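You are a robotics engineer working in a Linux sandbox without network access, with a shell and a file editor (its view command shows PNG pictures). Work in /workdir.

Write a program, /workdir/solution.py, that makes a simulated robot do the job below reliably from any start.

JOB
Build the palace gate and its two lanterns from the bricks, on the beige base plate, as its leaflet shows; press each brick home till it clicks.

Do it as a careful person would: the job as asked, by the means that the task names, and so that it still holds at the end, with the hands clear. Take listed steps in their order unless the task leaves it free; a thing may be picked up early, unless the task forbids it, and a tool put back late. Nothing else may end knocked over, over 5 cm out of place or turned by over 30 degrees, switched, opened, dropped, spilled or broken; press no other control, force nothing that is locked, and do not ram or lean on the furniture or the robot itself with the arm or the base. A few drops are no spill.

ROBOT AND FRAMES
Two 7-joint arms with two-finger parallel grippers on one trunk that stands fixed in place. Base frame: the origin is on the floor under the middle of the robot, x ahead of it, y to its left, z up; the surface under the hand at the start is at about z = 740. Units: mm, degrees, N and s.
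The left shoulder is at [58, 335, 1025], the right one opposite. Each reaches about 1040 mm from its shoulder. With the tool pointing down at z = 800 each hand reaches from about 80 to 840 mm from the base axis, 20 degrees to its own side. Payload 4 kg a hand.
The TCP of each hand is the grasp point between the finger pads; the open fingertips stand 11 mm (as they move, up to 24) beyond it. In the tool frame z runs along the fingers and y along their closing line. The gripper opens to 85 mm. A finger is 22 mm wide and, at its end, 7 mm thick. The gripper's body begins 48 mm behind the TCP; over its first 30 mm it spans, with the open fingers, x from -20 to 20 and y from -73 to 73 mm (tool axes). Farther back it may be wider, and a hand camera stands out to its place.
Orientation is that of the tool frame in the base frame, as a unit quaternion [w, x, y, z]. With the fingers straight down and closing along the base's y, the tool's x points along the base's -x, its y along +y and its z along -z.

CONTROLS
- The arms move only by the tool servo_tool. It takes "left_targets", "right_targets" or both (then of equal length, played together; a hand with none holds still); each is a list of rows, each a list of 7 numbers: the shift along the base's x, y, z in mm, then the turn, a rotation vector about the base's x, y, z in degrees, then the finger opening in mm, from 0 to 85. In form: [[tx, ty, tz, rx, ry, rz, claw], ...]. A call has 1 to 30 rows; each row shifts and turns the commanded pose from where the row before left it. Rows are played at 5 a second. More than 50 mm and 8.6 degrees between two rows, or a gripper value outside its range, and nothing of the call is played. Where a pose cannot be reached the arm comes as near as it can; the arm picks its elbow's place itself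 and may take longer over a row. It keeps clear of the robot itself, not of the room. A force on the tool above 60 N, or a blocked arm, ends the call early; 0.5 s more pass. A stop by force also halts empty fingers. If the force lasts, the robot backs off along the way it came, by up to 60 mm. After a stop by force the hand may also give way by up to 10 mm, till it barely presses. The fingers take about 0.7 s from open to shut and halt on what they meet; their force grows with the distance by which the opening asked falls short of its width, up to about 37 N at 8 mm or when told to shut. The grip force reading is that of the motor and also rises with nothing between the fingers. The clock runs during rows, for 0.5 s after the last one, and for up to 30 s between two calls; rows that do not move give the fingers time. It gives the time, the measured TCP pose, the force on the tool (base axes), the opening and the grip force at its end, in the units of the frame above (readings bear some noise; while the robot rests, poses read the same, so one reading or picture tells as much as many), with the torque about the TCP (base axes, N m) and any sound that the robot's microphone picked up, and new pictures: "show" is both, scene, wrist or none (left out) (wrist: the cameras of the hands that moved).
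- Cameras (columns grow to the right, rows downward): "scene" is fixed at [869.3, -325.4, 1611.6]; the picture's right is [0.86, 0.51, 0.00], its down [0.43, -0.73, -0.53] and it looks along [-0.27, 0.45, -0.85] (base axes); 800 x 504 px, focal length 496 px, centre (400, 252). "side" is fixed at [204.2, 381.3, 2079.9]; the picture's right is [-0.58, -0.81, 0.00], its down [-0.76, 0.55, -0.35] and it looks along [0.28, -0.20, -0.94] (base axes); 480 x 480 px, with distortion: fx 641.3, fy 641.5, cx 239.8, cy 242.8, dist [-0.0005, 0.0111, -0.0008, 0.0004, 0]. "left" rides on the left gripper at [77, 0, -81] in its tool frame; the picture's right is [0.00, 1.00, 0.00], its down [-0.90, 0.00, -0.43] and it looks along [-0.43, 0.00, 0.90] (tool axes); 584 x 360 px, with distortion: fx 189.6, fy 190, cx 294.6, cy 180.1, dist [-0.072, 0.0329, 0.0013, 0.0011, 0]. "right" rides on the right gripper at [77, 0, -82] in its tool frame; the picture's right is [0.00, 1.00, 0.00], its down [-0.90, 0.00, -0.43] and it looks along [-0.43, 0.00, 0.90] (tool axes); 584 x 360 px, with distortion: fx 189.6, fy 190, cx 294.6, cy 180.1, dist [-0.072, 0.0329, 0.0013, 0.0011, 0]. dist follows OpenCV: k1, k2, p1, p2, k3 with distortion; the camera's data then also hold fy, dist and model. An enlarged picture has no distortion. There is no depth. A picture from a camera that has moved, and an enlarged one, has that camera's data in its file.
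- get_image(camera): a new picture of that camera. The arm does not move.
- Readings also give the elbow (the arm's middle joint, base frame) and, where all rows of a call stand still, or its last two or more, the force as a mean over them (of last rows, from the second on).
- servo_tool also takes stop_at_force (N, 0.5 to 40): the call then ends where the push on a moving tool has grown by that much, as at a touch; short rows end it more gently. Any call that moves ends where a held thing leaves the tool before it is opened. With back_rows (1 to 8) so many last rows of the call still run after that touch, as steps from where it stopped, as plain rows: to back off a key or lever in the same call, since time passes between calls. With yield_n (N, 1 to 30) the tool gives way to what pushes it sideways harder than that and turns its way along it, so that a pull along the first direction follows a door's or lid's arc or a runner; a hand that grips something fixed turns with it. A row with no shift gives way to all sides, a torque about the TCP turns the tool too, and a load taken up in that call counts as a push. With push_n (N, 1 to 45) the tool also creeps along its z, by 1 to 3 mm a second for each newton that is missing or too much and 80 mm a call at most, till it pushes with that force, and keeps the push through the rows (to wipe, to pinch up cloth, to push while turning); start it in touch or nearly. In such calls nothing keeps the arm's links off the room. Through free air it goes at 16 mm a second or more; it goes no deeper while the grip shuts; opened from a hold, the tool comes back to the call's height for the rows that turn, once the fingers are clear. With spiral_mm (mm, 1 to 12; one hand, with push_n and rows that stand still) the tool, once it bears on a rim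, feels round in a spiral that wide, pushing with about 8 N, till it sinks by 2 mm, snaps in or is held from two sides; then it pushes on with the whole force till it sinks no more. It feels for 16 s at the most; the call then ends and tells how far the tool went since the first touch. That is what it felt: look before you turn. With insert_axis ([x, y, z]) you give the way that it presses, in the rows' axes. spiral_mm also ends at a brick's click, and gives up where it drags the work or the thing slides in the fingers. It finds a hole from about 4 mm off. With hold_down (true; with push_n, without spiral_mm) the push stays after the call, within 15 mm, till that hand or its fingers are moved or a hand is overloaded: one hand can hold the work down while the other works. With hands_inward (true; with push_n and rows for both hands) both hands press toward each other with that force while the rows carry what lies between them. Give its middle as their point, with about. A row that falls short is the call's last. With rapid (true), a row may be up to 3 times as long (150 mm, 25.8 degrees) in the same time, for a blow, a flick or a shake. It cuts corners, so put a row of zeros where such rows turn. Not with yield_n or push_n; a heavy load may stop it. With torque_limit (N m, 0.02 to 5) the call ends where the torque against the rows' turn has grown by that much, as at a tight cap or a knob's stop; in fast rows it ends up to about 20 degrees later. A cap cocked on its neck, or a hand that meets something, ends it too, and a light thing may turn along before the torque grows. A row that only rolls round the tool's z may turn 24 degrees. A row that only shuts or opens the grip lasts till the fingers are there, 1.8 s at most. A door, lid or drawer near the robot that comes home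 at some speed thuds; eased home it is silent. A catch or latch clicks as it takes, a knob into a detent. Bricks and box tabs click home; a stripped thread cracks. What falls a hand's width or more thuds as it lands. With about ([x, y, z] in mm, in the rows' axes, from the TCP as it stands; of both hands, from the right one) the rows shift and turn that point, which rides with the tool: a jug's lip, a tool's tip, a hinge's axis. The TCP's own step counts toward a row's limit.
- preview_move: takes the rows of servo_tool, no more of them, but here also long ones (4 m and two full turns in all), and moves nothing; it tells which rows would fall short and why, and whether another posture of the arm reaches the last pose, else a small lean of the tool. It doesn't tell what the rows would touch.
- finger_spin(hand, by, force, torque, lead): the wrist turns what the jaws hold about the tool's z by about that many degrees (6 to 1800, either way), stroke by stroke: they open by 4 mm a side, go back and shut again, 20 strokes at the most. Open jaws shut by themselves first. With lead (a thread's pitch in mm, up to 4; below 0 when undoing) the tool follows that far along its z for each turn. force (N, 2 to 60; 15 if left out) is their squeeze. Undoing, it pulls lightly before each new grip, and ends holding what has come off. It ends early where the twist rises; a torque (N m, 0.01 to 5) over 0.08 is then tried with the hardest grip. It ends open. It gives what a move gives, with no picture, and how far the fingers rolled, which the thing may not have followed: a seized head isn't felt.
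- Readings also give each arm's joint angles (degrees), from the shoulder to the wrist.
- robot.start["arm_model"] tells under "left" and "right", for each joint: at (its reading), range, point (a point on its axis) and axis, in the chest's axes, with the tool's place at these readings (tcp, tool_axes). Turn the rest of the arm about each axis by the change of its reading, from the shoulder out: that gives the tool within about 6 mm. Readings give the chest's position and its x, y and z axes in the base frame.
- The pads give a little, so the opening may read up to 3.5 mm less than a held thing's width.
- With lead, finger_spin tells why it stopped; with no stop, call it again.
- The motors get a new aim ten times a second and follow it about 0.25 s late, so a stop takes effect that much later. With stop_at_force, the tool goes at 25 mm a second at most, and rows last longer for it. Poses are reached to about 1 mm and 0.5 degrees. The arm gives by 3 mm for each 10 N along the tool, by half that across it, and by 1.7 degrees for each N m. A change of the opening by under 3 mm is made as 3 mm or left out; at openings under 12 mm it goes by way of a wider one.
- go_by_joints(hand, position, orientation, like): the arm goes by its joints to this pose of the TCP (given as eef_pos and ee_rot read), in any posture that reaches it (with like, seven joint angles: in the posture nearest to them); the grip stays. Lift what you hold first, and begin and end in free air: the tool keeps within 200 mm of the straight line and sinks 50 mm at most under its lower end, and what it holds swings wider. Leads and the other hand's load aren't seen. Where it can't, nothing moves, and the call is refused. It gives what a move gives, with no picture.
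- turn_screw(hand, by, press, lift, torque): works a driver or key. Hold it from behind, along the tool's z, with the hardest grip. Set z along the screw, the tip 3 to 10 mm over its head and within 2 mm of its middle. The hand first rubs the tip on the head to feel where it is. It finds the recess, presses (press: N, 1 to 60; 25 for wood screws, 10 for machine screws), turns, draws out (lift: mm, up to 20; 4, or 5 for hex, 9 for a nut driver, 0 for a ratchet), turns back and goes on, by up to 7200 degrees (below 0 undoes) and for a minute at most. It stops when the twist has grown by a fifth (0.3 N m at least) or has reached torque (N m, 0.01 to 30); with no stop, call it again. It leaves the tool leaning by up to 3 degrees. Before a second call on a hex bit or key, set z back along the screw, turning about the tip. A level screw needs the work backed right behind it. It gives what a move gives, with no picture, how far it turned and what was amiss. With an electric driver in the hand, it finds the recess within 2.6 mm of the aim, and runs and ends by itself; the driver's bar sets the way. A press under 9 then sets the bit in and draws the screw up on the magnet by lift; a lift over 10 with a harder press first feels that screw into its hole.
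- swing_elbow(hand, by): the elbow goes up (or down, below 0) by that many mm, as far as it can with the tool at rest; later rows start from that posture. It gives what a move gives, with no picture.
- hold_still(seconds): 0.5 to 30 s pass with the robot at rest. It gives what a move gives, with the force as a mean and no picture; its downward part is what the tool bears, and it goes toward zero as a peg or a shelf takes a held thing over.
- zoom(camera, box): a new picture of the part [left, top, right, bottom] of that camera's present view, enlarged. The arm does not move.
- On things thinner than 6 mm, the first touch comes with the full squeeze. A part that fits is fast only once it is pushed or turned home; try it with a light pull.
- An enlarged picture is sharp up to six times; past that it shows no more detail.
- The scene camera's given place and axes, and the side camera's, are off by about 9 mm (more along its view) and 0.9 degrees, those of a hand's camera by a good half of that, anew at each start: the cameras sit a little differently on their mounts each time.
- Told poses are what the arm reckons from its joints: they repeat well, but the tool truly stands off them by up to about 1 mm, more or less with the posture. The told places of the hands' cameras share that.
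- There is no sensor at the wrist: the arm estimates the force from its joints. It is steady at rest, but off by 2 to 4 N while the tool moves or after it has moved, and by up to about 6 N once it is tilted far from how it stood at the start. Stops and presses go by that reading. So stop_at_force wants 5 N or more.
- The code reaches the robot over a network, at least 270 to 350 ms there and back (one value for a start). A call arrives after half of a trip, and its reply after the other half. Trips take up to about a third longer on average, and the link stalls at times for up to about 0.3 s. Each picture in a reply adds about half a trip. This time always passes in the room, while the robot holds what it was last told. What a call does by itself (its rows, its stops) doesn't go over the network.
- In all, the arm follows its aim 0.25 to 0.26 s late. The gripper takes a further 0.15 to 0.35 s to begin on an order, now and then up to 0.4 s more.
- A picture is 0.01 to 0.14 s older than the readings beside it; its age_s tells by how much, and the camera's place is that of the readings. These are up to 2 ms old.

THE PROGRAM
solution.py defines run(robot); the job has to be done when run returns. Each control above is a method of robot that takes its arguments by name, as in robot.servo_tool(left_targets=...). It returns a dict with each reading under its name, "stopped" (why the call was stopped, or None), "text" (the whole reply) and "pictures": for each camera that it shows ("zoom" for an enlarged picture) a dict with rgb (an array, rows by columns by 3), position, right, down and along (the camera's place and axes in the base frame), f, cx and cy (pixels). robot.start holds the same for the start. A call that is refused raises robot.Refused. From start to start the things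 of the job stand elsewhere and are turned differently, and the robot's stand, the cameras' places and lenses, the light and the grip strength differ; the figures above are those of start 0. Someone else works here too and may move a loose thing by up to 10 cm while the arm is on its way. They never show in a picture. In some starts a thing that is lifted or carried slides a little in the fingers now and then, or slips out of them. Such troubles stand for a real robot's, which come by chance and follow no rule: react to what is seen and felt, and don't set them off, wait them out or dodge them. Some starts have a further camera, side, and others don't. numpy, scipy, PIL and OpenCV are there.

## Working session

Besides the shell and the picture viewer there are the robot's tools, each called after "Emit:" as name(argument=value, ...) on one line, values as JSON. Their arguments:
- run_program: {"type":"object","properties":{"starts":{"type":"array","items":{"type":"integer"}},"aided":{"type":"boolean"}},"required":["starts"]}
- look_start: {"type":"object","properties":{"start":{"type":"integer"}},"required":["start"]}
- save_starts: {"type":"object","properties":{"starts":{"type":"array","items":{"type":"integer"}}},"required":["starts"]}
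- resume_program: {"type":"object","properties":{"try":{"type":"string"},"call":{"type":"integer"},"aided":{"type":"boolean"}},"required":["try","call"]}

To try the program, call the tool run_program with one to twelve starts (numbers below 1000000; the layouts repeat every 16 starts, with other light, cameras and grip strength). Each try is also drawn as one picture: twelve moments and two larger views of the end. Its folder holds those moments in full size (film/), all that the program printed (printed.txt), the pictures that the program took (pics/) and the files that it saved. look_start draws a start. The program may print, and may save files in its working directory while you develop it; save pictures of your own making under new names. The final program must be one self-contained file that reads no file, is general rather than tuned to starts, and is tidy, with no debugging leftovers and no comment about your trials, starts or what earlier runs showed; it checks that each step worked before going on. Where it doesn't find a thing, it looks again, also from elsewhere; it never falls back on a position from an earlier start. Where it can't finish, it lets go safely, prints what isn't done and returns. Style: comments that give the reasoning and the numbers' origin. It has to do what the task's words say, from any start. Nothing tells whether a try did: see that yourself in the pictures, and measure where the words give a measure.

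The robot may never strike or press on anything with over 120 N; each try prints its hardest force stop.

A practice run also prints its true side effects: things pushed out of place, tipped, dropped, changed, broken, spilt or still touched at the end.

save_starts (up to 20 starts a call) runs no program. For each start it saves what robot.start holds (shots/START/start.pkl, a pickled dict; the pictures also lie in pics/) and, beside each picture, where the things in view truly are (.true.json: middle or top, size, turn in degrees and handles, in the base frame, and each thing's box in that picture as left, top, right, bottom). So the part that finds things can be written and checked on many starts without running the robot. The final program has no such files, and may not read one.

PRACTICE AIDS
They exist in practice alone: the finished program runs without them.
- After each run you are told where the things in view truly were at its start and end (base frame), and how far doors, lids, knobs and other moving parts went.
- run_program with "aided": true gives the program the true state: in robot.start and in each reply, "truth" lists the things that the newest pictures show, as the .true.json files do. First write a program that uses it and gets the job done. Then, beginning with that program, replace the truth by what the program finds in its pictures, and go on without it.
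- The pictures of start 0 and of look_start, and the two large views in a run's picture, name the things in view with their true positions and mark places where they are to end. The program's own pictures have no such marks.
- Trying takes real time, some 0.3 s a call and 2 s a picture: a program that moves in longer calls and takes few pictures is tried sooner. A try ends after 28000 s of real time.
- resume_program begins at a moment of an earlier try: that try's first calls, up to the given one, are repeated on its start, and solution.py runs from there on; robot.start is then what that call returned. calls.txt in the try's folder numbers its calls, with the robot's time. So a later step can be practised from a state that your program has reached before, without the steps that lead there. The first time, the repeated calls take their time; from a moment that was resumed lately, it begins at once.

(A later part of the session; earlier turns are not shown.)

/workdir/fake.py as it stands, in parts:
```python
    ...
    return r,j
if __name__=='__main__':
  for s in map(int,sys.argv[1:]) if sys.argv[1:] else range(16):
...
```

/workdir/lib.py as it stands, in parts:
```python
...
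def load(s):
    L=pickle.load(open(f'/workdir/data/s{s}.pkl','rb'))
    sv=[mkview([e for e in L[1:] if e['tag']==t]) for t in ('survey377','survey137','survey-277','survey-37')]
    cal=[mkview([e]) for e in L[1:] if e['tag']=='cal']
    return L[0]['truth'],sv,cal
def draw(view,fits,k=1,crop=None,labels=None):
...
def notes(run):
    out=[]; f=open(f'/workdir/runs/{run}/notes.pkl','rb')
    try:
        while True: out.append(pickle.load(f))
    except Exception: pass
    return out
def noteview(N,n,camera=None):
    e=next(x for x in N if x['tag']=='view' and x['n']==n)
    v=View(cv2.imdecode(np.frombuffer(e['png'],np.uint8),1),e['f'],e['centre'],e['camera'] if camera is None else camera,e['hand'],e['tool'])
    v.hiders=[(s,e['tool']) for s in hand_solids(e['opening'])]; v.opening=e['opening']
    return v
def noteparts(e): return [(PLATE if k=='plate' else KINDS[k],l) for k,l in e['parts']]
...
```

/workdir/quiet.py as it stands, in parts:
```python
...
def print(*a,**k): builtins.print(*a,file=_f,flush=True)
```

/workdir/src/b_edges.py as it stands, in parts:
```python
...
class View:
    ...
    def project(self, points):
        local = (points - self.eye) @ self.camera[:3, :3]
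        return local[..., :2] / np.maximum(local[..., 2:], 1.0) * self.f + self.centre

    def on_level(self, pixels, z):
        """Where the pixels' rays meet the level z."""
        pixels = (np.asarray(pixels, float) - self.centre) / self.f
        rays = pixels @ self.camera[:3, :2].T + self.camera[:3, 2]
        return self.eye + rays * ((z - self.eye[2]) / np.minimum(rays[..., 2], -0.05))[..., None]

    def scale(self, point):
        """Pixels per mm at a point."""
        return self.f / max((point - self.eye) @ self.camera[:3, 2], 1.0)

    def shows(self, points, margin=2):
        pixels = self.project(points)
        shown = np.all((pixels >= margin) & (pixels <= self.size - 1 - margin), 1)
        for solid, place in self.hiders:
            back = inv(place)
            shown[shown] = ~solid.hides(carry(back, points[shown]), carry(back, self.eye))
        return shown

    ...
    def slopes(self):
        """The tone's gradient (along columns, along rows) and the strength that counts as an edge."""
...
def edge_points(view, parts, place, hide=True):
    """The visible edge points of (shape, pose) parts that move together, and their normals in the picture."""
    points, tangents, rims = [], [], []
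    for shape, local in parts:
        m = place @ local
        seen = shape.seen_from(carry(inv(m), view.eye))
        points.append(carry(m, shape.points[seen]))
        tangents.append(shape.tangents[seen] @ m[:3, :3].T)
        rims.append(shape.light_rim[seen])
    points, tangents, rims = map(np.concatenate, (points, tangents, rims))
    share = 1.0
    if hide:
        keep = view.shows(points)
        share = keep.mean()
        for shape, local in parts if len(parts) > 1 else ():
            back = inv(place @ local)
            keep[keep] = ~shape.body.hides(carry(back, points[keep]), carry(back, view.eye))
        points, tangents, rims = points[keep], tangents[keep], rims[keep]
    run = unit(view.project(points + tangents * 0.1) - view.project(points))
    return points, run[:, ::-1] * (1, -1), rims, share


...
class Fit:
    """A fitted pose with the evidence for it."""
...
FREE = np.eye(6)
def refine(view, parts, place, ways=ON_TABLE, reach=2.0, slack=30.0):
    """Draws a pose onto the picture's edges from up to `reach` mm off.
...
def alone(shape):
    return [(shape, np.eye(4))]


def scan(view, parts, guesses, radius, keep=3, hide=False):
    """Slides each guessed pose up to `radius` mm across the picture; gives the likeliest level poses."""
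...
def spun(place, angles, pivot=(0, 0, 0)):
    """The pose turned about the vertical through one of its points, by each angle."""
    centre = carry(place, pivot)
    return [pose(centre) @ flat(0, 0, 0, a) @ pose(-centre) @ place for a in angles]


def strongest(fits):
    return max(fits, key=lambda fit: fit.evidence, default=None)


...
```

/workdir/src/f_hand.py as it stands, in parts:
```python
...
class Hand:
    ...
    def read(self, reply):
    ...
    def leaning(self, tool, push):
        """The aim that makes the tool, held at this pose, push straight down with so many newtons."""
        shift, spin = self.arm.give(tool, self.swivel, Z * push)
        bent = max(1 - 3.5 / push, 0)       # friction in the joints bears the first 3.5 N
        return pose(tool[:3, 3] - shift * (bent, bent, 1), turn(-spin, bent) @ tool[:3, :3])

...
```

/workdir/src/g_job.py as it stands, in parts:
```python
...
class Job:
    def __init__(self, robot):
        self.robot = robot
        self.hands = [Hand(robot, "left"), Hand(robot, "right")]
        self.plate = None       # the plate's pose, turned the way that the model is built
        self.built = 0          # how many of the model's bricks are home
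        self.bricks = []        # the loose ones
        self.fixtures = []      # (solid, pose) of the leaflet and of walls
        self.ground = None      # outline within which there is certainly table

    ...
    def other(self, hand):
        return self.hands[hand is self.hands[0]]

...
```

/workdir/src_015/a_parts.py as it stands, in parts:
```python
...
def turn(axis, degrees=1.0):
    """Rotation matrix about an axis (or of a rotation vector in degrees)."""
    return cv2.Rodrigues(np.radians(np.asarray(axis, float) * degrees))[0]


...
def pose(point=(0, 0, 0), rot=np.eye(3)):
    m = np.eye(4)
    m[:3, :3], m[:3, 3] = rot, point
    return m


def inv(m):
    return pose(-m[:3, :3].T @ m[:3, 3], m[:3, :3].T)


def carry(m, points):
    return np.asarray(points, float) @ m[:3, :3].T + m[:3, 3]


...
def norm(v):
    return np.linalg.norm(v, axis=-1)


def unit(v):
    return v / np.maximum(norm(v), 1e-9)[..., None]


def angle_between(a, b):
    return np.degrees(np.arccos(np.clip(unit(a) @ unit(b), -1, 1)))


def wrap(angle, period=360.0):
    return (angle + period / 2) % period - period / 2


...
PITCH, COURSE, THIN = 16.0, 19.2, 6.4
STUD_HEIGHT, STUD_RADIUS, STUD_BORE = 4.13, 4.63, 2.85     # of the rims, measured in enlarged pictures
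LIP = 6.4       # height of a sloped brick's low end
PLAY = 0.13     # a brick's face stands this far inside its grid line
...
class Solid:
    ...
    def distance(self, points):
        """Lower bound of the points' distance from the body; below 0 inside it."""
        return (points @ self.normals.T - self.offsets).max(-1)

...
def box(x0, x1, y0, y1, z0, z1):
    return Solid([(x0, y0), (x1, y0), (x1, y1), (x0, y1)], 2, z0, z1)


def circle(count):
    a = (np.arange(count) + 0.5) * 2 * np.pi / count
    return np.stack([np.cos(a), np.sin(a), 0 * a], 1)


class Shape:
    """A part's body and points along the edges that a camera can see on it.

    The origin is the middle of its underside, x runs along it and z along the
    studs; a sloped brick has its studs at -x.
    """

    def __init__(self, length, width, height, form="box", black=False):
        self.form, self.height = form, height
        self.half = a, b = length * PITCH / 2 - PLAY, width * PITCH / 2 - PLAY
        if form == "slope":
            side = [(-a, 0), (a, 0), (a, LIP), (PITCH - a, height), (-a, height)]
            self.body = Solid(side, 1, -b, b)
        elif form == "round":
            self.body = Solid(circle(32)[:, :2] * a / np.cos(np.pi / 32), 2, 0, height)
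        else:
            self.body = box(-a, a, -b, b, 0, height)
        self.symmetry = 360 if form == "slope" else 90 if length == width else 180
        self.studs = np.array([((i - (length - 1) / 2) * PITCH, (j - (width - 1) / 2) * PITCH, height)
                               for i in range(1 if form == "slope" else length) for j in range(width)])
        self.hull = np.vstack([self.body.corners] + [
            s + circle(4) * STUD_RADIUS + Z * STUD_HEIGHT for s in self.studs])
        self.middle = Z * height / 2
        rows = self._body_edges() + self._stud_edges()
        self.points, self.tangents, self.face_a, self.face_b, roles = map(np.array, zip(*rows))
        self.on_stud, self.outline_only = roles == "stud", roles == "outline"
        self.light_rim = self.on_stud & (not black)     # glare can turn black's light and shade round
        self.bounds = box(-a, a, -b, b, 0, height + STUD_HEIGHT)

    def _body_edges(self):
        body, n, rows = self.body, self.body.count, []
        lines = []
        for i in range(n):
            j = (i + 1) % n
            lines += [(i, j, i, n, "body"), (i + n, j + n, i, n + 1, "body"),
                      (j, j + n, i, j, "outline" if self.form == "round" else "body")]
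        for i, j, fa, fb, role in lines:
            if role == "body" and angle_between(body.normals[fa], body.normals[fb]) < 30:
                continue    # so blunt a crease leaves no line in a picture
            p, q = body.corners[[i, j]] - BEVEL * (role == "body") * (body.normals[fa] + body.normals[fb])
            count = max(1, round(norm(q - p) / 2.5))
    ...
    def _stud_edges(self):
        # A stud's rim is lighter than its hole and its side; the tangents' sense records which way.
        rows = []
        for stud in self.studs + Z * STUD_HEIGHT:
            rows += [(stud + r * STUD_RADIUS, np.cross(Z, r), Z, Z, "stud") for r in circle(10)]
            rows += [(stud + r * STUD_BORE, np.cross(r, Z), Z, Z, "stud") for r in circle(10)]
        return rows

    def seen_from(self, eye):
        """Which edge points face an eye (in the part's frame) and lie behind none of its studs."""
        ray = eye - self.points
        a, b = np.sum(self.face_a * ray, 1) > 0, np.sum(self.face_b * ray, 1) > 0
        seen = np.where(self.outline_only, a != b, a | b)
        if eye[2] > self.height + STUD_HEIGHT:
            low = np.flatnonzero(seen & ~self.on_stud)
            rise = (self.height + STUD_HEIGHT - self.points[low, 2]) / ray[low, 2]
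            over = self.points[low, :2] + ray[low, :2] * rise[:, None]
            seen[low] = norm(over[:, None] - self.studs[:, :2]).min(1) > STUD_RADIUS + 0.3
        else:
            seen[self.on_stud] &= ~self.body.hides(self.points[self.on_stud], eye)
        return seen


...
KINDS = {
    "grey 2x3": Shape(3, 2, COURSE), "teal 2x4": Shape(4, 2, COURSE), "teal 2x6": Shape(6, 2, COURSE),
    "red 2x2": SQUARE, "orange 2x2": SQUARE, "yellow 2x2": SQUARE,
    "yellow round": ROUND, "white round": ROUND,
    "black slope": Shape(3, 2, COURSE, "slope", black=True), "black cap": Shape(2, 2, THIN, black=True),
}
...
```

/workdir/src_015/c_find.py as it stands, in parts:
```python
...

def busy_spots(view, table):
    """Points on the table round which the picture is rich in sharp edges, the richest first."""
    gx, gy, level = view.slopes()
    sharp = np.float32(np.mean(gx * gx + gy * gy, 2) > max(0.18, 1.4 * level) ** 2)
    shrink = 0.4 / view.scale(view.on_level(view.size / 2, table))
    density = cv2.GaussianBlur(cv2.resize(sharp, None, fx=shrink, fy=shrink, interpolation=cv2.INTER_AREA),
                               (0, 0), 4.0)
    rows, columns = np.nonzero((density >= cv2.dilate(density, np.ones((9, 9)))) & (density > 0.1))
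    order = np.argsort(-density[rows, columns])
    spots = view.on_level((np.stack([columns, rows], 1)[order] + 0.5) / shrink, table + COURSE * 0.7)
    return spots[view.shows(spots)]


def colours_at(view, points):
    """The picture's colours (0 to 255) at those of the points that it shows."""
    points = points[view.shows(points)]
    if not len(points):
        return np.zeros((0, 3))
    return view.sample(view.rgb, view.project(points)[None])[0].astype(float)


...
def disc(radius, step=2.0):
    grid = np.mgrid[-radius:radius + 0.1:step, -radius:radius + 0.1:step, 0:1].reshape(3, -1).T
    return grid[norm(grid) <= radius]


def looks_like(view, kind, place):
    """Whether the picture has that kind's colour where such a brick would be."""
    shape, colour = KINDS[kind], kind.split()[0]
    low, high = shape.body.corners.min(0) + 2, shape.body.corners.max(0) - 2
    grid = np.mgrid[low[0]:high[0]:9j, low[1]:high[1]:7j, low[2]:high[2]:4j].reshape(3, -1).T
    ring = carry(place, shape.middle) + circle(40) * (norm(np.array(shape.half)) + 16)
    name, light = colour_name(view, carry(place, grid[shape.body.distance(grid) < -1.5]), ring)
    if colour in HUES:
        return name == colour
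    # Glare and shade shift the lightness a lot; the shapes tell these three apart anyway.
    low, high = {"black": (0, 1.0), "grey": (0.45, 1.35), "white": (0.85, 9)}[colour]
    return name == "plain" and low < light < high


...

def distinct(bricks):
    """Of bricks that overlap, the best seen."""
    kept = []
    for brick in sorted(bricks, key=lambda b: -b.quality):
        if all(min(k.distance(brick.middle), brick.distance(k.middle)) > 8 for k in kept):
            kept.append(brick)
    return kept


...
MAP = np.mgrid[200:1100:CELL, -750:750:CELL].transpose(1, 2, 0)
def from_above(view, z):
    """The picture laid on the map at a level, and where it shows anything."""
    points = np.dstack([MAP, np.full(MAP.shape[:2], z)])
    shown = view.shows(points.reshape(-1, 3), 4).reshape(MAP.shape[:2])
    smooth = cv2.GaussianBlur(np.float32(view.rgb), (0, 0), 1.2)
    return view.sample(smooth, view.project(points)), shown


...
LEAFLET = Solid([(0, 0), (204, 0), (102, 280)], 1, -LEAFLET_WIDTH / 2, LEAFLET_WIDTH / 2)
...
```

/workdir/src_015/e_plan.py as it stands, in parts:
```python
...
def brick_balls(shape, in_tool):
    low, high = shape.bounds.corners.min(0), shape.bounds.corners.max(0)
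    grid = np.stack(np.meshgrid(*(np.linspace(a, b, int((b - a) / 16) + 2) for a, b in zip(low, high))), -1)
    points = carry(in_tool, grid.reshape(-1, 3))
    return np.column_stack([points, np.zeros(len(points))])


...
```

View /workdir/v/t.png

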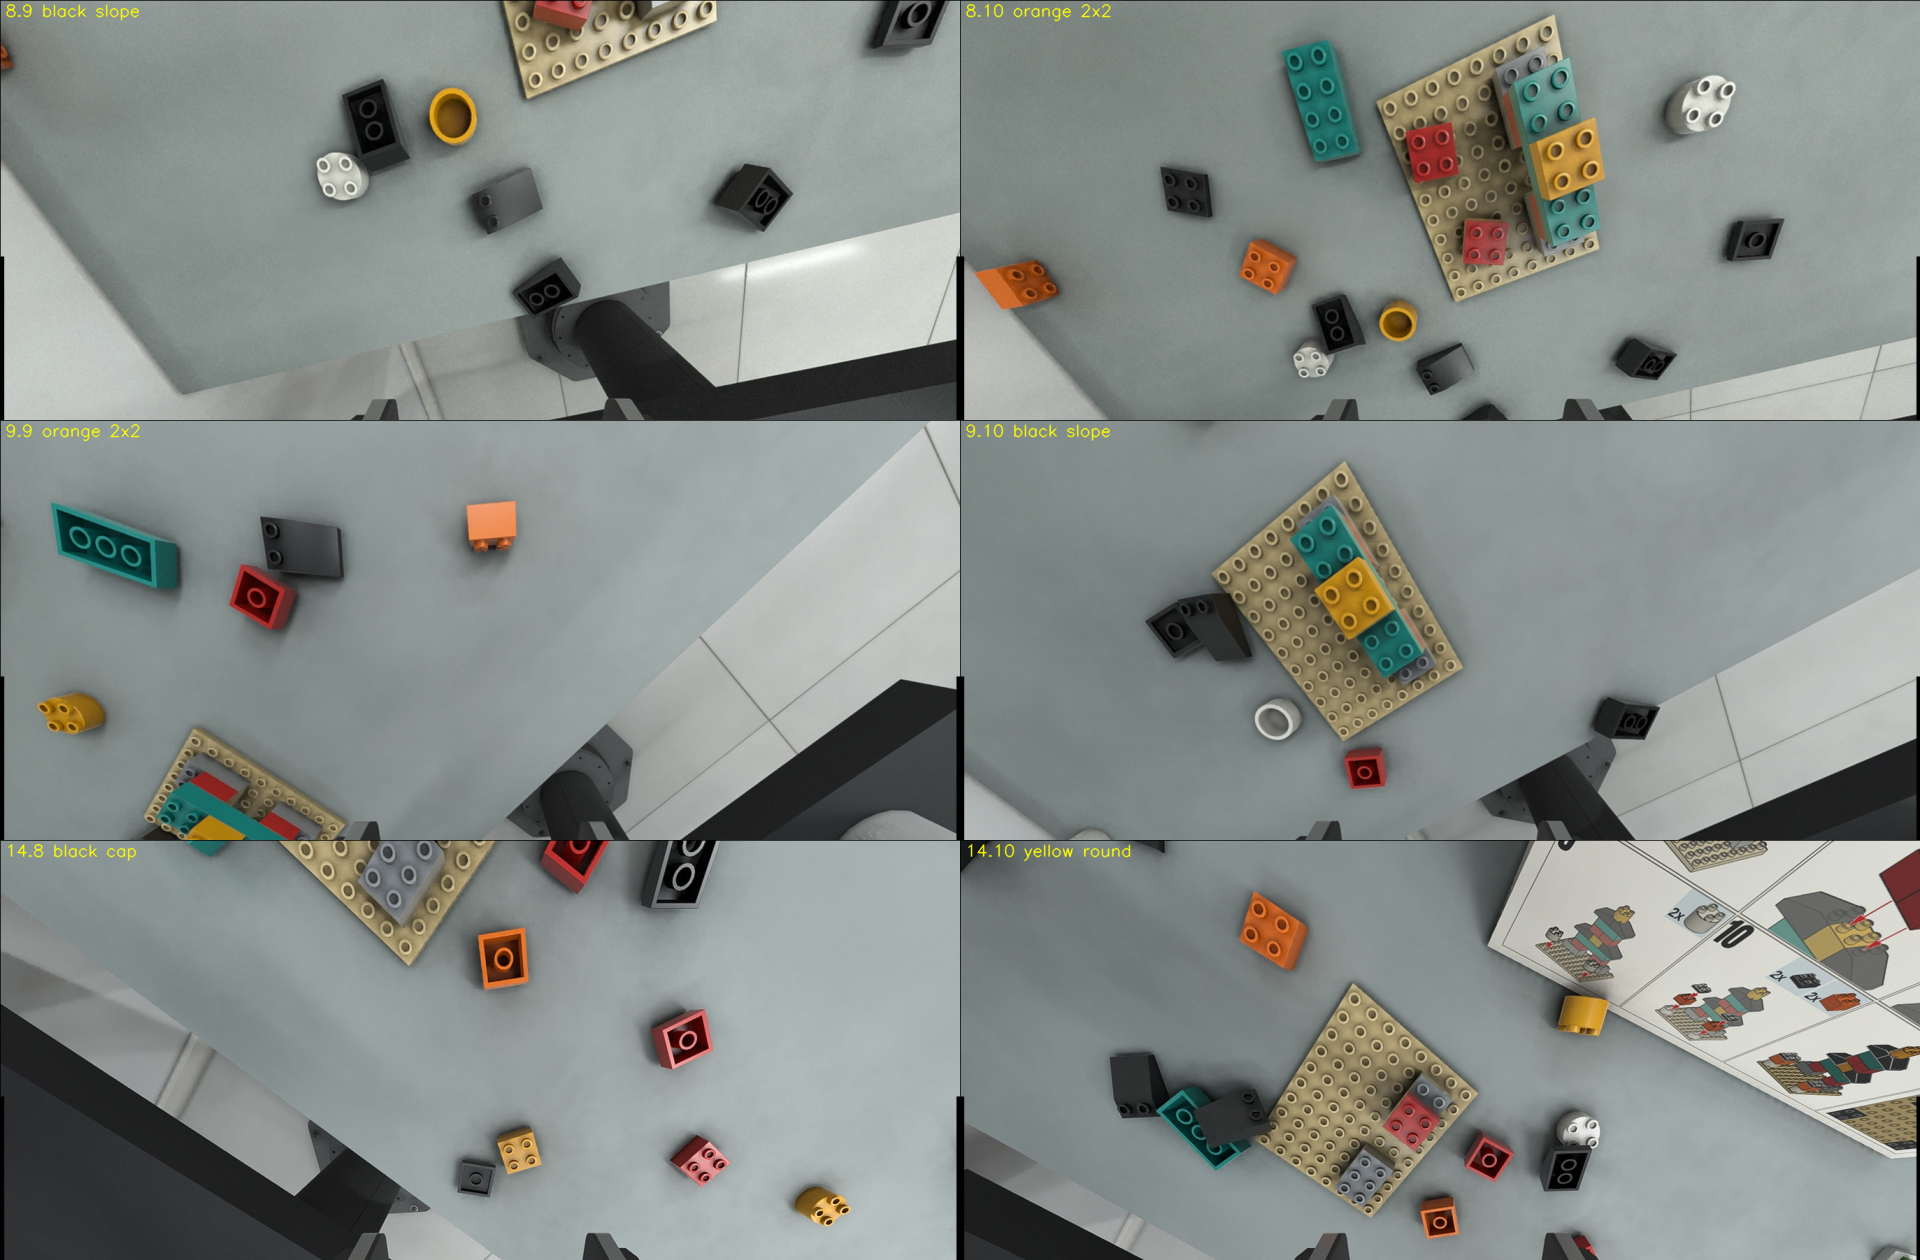

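```bash
cd /workdir
cat > t11.py <<'EOF'
from lib import *
ims=[]
for s in range(16):
    T,sv,cal=load(s) if s not in () else None
    tot=np.zeros((*MAP.shape[:2],3),np.float32); c=np.zeros(MAP.shape[:2],np.float32)
    for v in (sv[2],sv[3],sv[1],sv[0]):
        rgb,sh=from_above(v,745); sh=sh&(c==0); tot[sh]=rgb[sh]; c[sh]=1
    im=np.clip(tot,0,255).astype(np.uint8)[::-1,::-1,::-1].copy()
    cv2.putText(im,str(s),(5,16),0,.55,(0,255,255),1,cv2.LINE_AA); ims.append(im)
cv2.imwrite('v/t.png',np.vstack([np.hstack(ims[i:i+4]) for i in range(0,len(ims),4)]))
EOF
python3 t11.py
```

```text
(no output)
```

View /workdir/v/t.png

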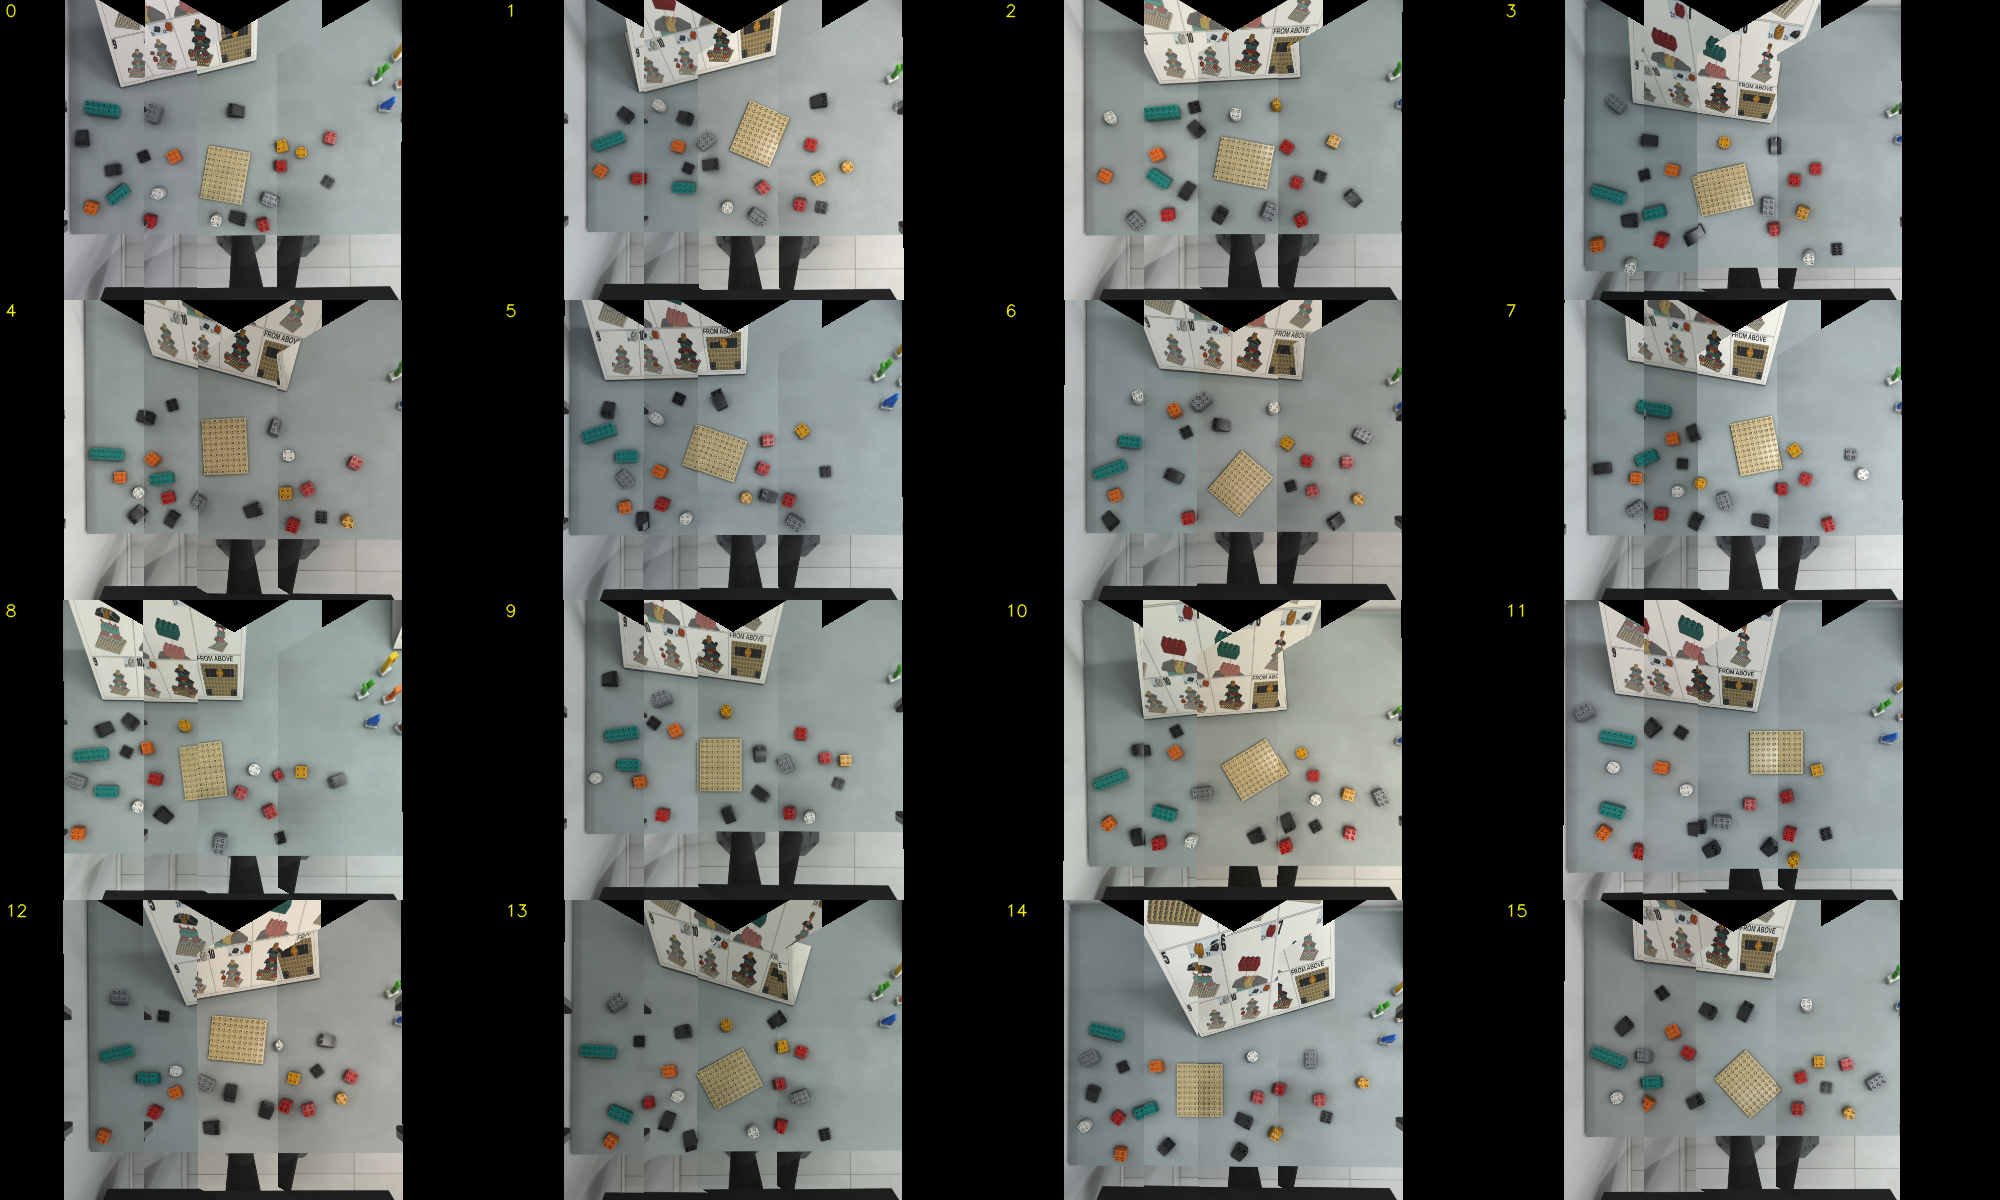

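```bash
cd /workdir && cat > ed.py <<'EOF'
def sub(f,a,b):
    f='/workdir/src/'+f; s=open(f).read(); assert s.count(a)==1,(f,s.count(a),a); open(f,'w').write(s.replace(a,b))
def cut(f,a,b,new=''):
    f='/workdir/src/'+f; s=open(f).read(); assert s.count(a)==1,(f,s.count(a),a); i=s.index(a); j=len(s) if b is None else s.index(b,i); open(f,'w').write(s[:i]+new+s[j:])
EOF
python3 - <<'EOF'
from ed import *
sub('a_parts.py','''LIP = 6.4 ''','''WALL_THICKNESS, TUBE_RADIUS, TUBE_BORE = 2.6, 6.5, 4.6    # of the undersides, likewise
LIP = 6.4 ''')
sub('a_parts.py','''def wrap(angle''','''def righting(up):
    """The least turn that takes a direction to the vertical."""
    axis = np.cross(up, Z)
    return turn(unit(axis) if norm(axis) > 1e-6 else Y, angle_between(up, Z))


def wrap(angle''')
sub('a_parts.py','''        self.studs = np.array([((i - (length - 1) / 2) * PITCH, (j - (width - 1) / 2) * PITCH, height)
                               for i in range(1 if form == "slope" else length) for j in range(width)])
''','''        self.studs = grid(length, width)[:2 if form == "slope" else None] + Z * height
        self.tubes = grid(length - 1, width - 1)[:0 if form == "round" else None]
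''')
sub('a_parts.py','''class Shape:''','''def grid(length, width):
    return (np.mgrid[:length, :width, :1].reshape(3, -1).T - (length / 2 - 0.5, width / 2 - 0.5, 0)) * PITCH


class Shape:''')
sub('a_parts.py','''self._body_edges() + self._stud_edges()
''','''self._body_edges() + self._stud_edges() + self._underside_edges()
''')
sub('a_parts.py','''        self.bounds = box(-a, a, -b, b, 0, height + STUD_HEIGHT)
''','''        self.bounds = box(-a, a, -b, b, 0, height + STUD_HEIGHT)
        # Which of its own directions points up in each way that it can lie, upright first.
        if form == "slope":
            from_stud_to_lip = (a + PITCH - STUD_RADIUS, 0, LIP - height - STUD_HEIGHT)
            self.rests = [Z, X, Y, -Y, unit(np.cross(Y, from_stud_to_lip))]
        else:
            self.rests = [Z, *(turn(Z, angle) @ X for angle in range(0, 360, 15 if form == "round" else 90)), -Z]

    def lying(self, up, yaw, point, level):
        """Its pose on a level with its middle over a point, and its own direction `up` upward."""
        rot = turn(Z, yaw) @ righting(up)
        return pose((*(point[:2] - (rot @ self.middle)[:2]), level - (self.hull @ up).min()), rot)
''')
sub('a_parts.py','''np.cross(Z, r), Z, Z, "stud") for r in circle(10)]''','''np.cross(Z, r), Z, r, "stud") for r in circle(10)]''')
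sub('a_parts.py','''    def seen_from(self, eye):''','''    def _underside_edges(self):
        a, b = np.array(self.half) - WALL_THICKNESS
        rings = [(tube, radius, 12) for tube in self.tubes for radius in (TUBE_RADIUS, TUBE_BORE)]
        lines = []
        if self.form == "round":
            rings.append((0 * Z, a, 32))
        else:
            for side in (-1, 1):
                lines += [(np.array((x, side * b, 0)), X) for x in np.linspace(1 - a, a - 1, int(a * 0.8))]
                lines += [(np.array((side * a, y, 0)), Y) for y in np.linspace(1 - b, b - 1, int(b * 0.8))]
        lines += [(centre + r * radius, np.cross(Z, r)) for centre, radius, count in rings for r in circle(count)]
        return [(point, tangent, -Z, -Z, "under") for point, tangent in lines]

    def seen_from(self, eye):''')
sub('b_edges.py','''        seen = shape.seen_from(carry(inv(m), view.eye))
''','''        eye = carry(inv(m), view.eye)
        seen = shape.seen_from(eye)
''')
sub('b_edges.py','''        rims.append(shape.light_rim[seen])''','''        rims.append(shape.light_rim[seen] & (unit(eye - shape.middle)[2] > 0.3))''')
cut('c_find.py','def busy_spots','def colours_at','''def peaks(view, image, table, least, weight=None):
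    """Points at brick height where an image's mean over a brick's width is highest, the highest first."""
    shrink = 0.4 / view.scale(view.on_level(view.size / 2, table))

    def smooth(values):
        return cv2.GaussianBlur(cv2.resize(values, None, fx=shrink, fy=shrink, interpolation=cv2.INTER_AREA),
                                (0, 0), 4.0)

    mean = smooth(image)
    if weight is not None:
        weight = smooth(weight)
        mean /= weight + 0.1 * weight.max() + 1e-9
    rows, columns = np.nonzero((mean >= cv2.dilate(mean, np.ones((9, 9)))) & (mean > least))
    order = np.argsort(-mean[rows, columns])
    spots = view.on_level((np.stack([columns, rows], 1)[order] + 0.5) / shrink, table + COURSE * 0.7)
    return spots[view.shows(spots)]


def busy_spots(view, table, known=(), least=0.1):
    """Points round which the picture is rich in sharp edges, other than those of known (shape, pose) parts."""
    gx, gy, level = view.slopes()
    sharp = np.float32(np.mean(gx * gx + gy * gy, 2) > max(0.18, 1.4 * level) ** 2)
    for shape, place in known:
        outline = cv2.convexHull(np.int32(view.project(carry(place, shape.hull))))
        cv2.fillConvexPoly(sharp, outline, 0)
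        cv2.polylines(sharp, [outline], True, 0, 9)
    return peaks(view, sharp, table, least)


def covered_spots(fit, table):
    """Points round which a fitted thing's edges are missing from the picture: something lies on it."""
    view = fit.view
    missing, expected = np.zeros((2, *view.size[::-1]), np.float32)
    if fit.match:
        cells = tuple(np.int32(view.project(fit.points)).T[::-1])
        np.add.at(missing, cells, 1 - fit.weights)
        np.add.at(expected, cells, 1)
    return peaks(view, missing, table, 0.45, expected)


''')
sub('c_find.py','''    grid = np.mgrid[-radius:radius + 0.1:step, -radius:radius + 0.1:step, 0:1].reshape(3, -1).T
    return grid[norm(grid) <= radius]''','''    points = np.mgrid[-radius:radius + 0.1:step, -radius:radius + 0.1:step, 0:1].reshape(3, -1).T
    return points[norm(points) <= radius]''')
sub('c_find.py','''    grid = np.mgrid[low[0]''','''    points = np.mgrid[low[0]''')
sub('c_find.py','grid[shape.body.distance(grid) < -1.5]','points[shape.body.distance(points) < -1.5]')
sub('e_plan.py','''    grid = np.stack(np.meshgrid(*(np.linspace(a, b, int((b - a) / 16) + 2) for a, b in zip(low, high))), -1)
    points = carry(in_tool, grid.reshape(-1, 3))''','''    points = np.stack(np.meshgrid(*(np.linspace(a, b, int((b - a) / 16) + 2) for a, b in zip(low, high))), -1)
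    points = carry(in_tool, points.reshape(-1, 3))''')
sub('c_find.py','''def distinct(bricks)''','''def tilts(shape):
    """Directions of a shape that may point up when it leans on something, about 12 degrees apart."""
    return [turn(Z, azimuth) @ turn(Y, polar) @ Z for polar in range(12, 180, 12) for azimuth in np.linspace(
        0, shape.symmetry, int(np.ceil(shape.symmetry / 12 * np.sin(np.radians(polar)))), endpoint=False)]


def supports(view, spot, known, table):
    """Where the ray through a spot passes just over the table or a known part: (point, level) pairs."""
    found = []
    for shape, place in [(None, None), *known]:
        level = table if shape is None else carry(place, shape.hull)[:, 2].max()
        point = view.on_level(view.project(spot), level + COURSE * 0.7)
        near = shape is None or shape.bounds.distance(carry(inv(place), (*point[:2], level - 2))) < 12
        if near and all(abs(level - other) > 15 for _, other in found):
            found.append((point, level))
    return found


def identify_fallen(view, spot, kind, known, table, leaning):
    """A brick of a kind at a spot, lying on any face on the table or on known parts, or else leaning."""
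    shape, fits = KINDS[kind], []
    radius = norm(np.array(shape.half))
    ups = tilts(shape) if leaning else [
        up for up in shape.rests if np.degrees(np.arctan2(up[1], up[0])) % 360 < shape.symmetry - 1]
    for point, level in supports(view, spot, known, table):
        guesses = [shape.lying(up, yaw, point, level) for up in ups for yaw in np.arange(0, 360, np.degrees(4 / radius))]
        for guess in scan(view, alone(shape), guesses, 0.7 * shape.half[0] + 9, 10 if leaning else 6):
            fit = refine(view, alone(shape), guess, FREE[[0, 1, 5]], 2.5)
            fit = refine(view, alone(shape), fit.pose, FREE, 2.0, (9, 9, 1, 1, 1, 9))
            fits.append(refine(view, alone(shape), fit.pose, FREE, 1.0))

    def possible(fit):
        corners, middle = carry(fit.pose, shape.hull), carry(fit.pose, shape.middle)
        return (fit.match > 0.45 and fit.share > 0.5 and corners[:, 2].min() > table - 12
                and all(other.body.distance(carry(inv(place), middle)) > 1 for other, place in known)
                and looks_like(view, kind, fit.pose))

    return strongest(filter(possible, fits))


def distinct(bricks)''')
EOF
cat > tf.py <<'EOF'
from lib import *
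import sys
# walk through the drops of a run, find the dropped brick in both views
def plate_fit(v,e):
    parts=noteparts(e); g=scan(v,parts,spun(e['plate'],(-2,0,2)),7,1,True)
    return refine(v,parts,refine(v,parts,g[0] if g else e['plate'],FREE[[0,1,2,5]],2.0,(30,30,1,30)).pose,FREE,.8,(30,30,1,.2,.2,30))
def search(v,e,extra,leaning):
    known=[(s,e['plate']@l) for s,l in noteparts(e)]+[(KINDS[k],p) for k,p in e['bricks']+extra]
    pf=plate_fit(v,e)
    hid=v.hiders; v.hiders=hid+[(s.bounds,p) for s,p in known[len(e['parts']):]]
    cov=list(covered_spots(Fit(v,noteparts(e),pf.pose),740)) if pf.match>.4 else []
    v.hiders=hid
    spots=[s for s in list(busy_spots(v,740,known,.06))+cov if norm(s[:2]-e['point'][:2])<200 and LEAFLET.distance(carry(inv(e['fixtures'][0]),(*s[:2],743)))>-5]
    spots.sort(key=lambda s:norm(s[:2]-e['point'][:2]))
    v.hiders=hid+[(s.body,p) for s,p in known[1:]]
    fits=[identify_fallen(v,s,e['kind'],known,740,leaning) for s in spots[:3 if leaning else 8]]
    v.hiders=hid
    return strongest(filter(None,fits)),spots
if __name__=='__main__':
  ims=[]
  for run in sys.argv[2:]:
    N=notes('016_start'+run); E=[e for e in N if e['tag']=='drop']; extra=[]
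    for t in sorted({e['trial'] for e in E}):
        res=[]; t0=time.time()
        for e in [e for e in E if e['trial']==t]:
            v=noteview(N,e['n'],e['camera'])
            f,sp=search(v,e,extra,False); st='r'
            if not f or f.match<.6:
                g,_=search(v,e,extra,True)
                if g and (not f or g.evidence>f.evidence): f=g; st='L'
            res.append((f,st,len(sp)))
            c=carry(f.pose,KINDS[e['kind']].middle) if f else np.array([*e['point'][:2],750.]); px=np.clip(v.project(c).astype(int),0,v.size)
            im=draw(v,[f] if f else [],2)
            for s in sp: cv2.circle(im,tuple((v.project(s)*2).astype(int)),6,(255,0,0),2)
            r=140 if f else 400
            im=cv2.resize(cv2.copyMakeBorder(im,500,500,500,500,0)[px[1]*2+500-r:px[1]*2+500+r,px[0]*2+500-r:px[0]*2+500+r],(240,240),interpolation=cv2.INTER_AREA)
            cv2.putText(im,'%s.%d %s %s%.2f'%(run,t,e['kind'],st,f.match if f else 0),(3,14),0,.45,(0,255,255),1,cv2.LINE_AA); ims.append(im)
        sh=KINDS[e['kind']]; fs=[r[0] for r in res if r[0]]
        print(run,t,e['kind'],' | '.join('%s%d '%r[1:]+('%.2f low %.0f'%(r[0].match,carry(r[0].pose,sh.hull)[:,2].min()-740) if r[0] else '-') for r in res),
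              'd %.1f %.0f'%(norm(carry(fs[0].pose,sh.middle)-carry(fs[1].pose,sh.middle)),angle_between(fs[0].pose[:3,2],fs[1].pose[:3,2])) if len(fs)==2 else '','upz %.2f'%strongest(fs).pose[2,2] if fs else '','%.0fs'%(time.time()-t0),flush=True)
        if fs and strongest(fs).match>.5: extra.append((e['kind'],strongest(fs).pose))
        if fs: pickle.dump([(run,e['kind'],f.view.rgb,f.view.f,f.view.centre,f.view.camera,f.pose,f.match) for f in fs],open(f'data/fall_{run}_{t}.pkl','wb'))
  while len(ims)%8: ims.append(ims[0]*0)
  cv2.imwrite(f'v/{sys.argv[1]}.png',np.vstack([np.hstack(ims[i:i+8]) for i in range(0,len(ims),8)]))
EOF
(timeout 560 python3 tf.py a 11 > o1.txt 2>&1 & timeout 560 python3 tf.py b 8 > o2.txt 2>&1; wait); cat o1.txt o2.txt
```

```text
11 0 black slope r10 0.59 low -1 | r8 0.64 low -3 d 2.5 1 upz -0.00 34s
11 1 black slope r10 0.70 low 3 | r10 0.71 low -1 d 20.3 85 upz 0.04 7s
11 2 orange 2x2 L3 0.83 low 0 | L7 0.70 low -2 d 0.7 8 upz -1.00 19s
11 3 white round r6 0.68 low 3 | r8 0.62 low -1 d 4.2 1 upz -0.00 5s
11 4 yellow round r4 0.78 low 6 | r5 0.78 low 5 d 0.8 1 upz 0.98 3s
11 5 black cap r6 0.83 low -2 | r4 0.75 low -0 d 1.4 1 upz 1.00 2s
11 6 black cap r7 0.65 low 1 | r5 0.61 low 32 d 123.7 67 upz 0.02 3s
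11 7 white round r5 0.66 low -0 | r5 0.63 low -1 d 1.1 0 upz 0.02 3s
11 8 yellow 2x2 r12 0.72 low -2 | r9 0.68 low -0 d 1.3 0 upz -0.00 3s
11 9 red 2x2 r17 0.75 low -1 | r13 0.77 low -0 d 0.9 0 upz -0.00 4s
11 10 orange 2x2 r4 0.66 low 6 | L4 0.53 low 2 d 4.1 20 upz -0.01 10s
8 0 black cap r6 0.60 low -2 | r7 0.64 low -2 d 44.8 8 upz 0.00 4s
8 1 black slope r11 0.66 low -2 | r9 0.61 low -3 d 1.5 1 upz -0.91 9s
8 2 black slope r12 0.64 low -1 | r11 0.61 low -1 d 0.3 1 upz -0.90 6s
8 3 red 2x2 r13 0.78 low 10 | r15 0.79 low 10 d 0.6 1 upz 1.00 4s
8 4 teal 2x4 r8 0.86 low -0 | r12 0.80 low -1 d 0.9 1 upz 1.00 7s
8 5 yellow round L12 0.67 low -5 | L7 0.60 low 7 d 10.3 18 upz -0.91 18s
8 6 black slope r9 0.69 low -3 | r11 0.68 low -1 d 2.0 3 upz -0.90 7s
8 7 red 2x2 r6 0.81 low 10 | r10 0.80 low 11 d 0.4 1 upz 1.00 4s
8 8 orange 2x2 r13 - | L10 0.60 low 0  upz -0.33 20s
8 9 black slope r14 0.68 low -1 | L15 0.74 low 17 d 112.2 77 upz 0.26 31s
8 10 orange 2x2 r14 - | r10 -   19s
```

```bash
cd /workdir && python3 -c "
import cv2,numpy as np
cv2.imwrite('v/t.png',np.vstack([cv2.imread('v/a.png'),cv2.imread('v/b.png')]))"
```

```text
(no output)
```

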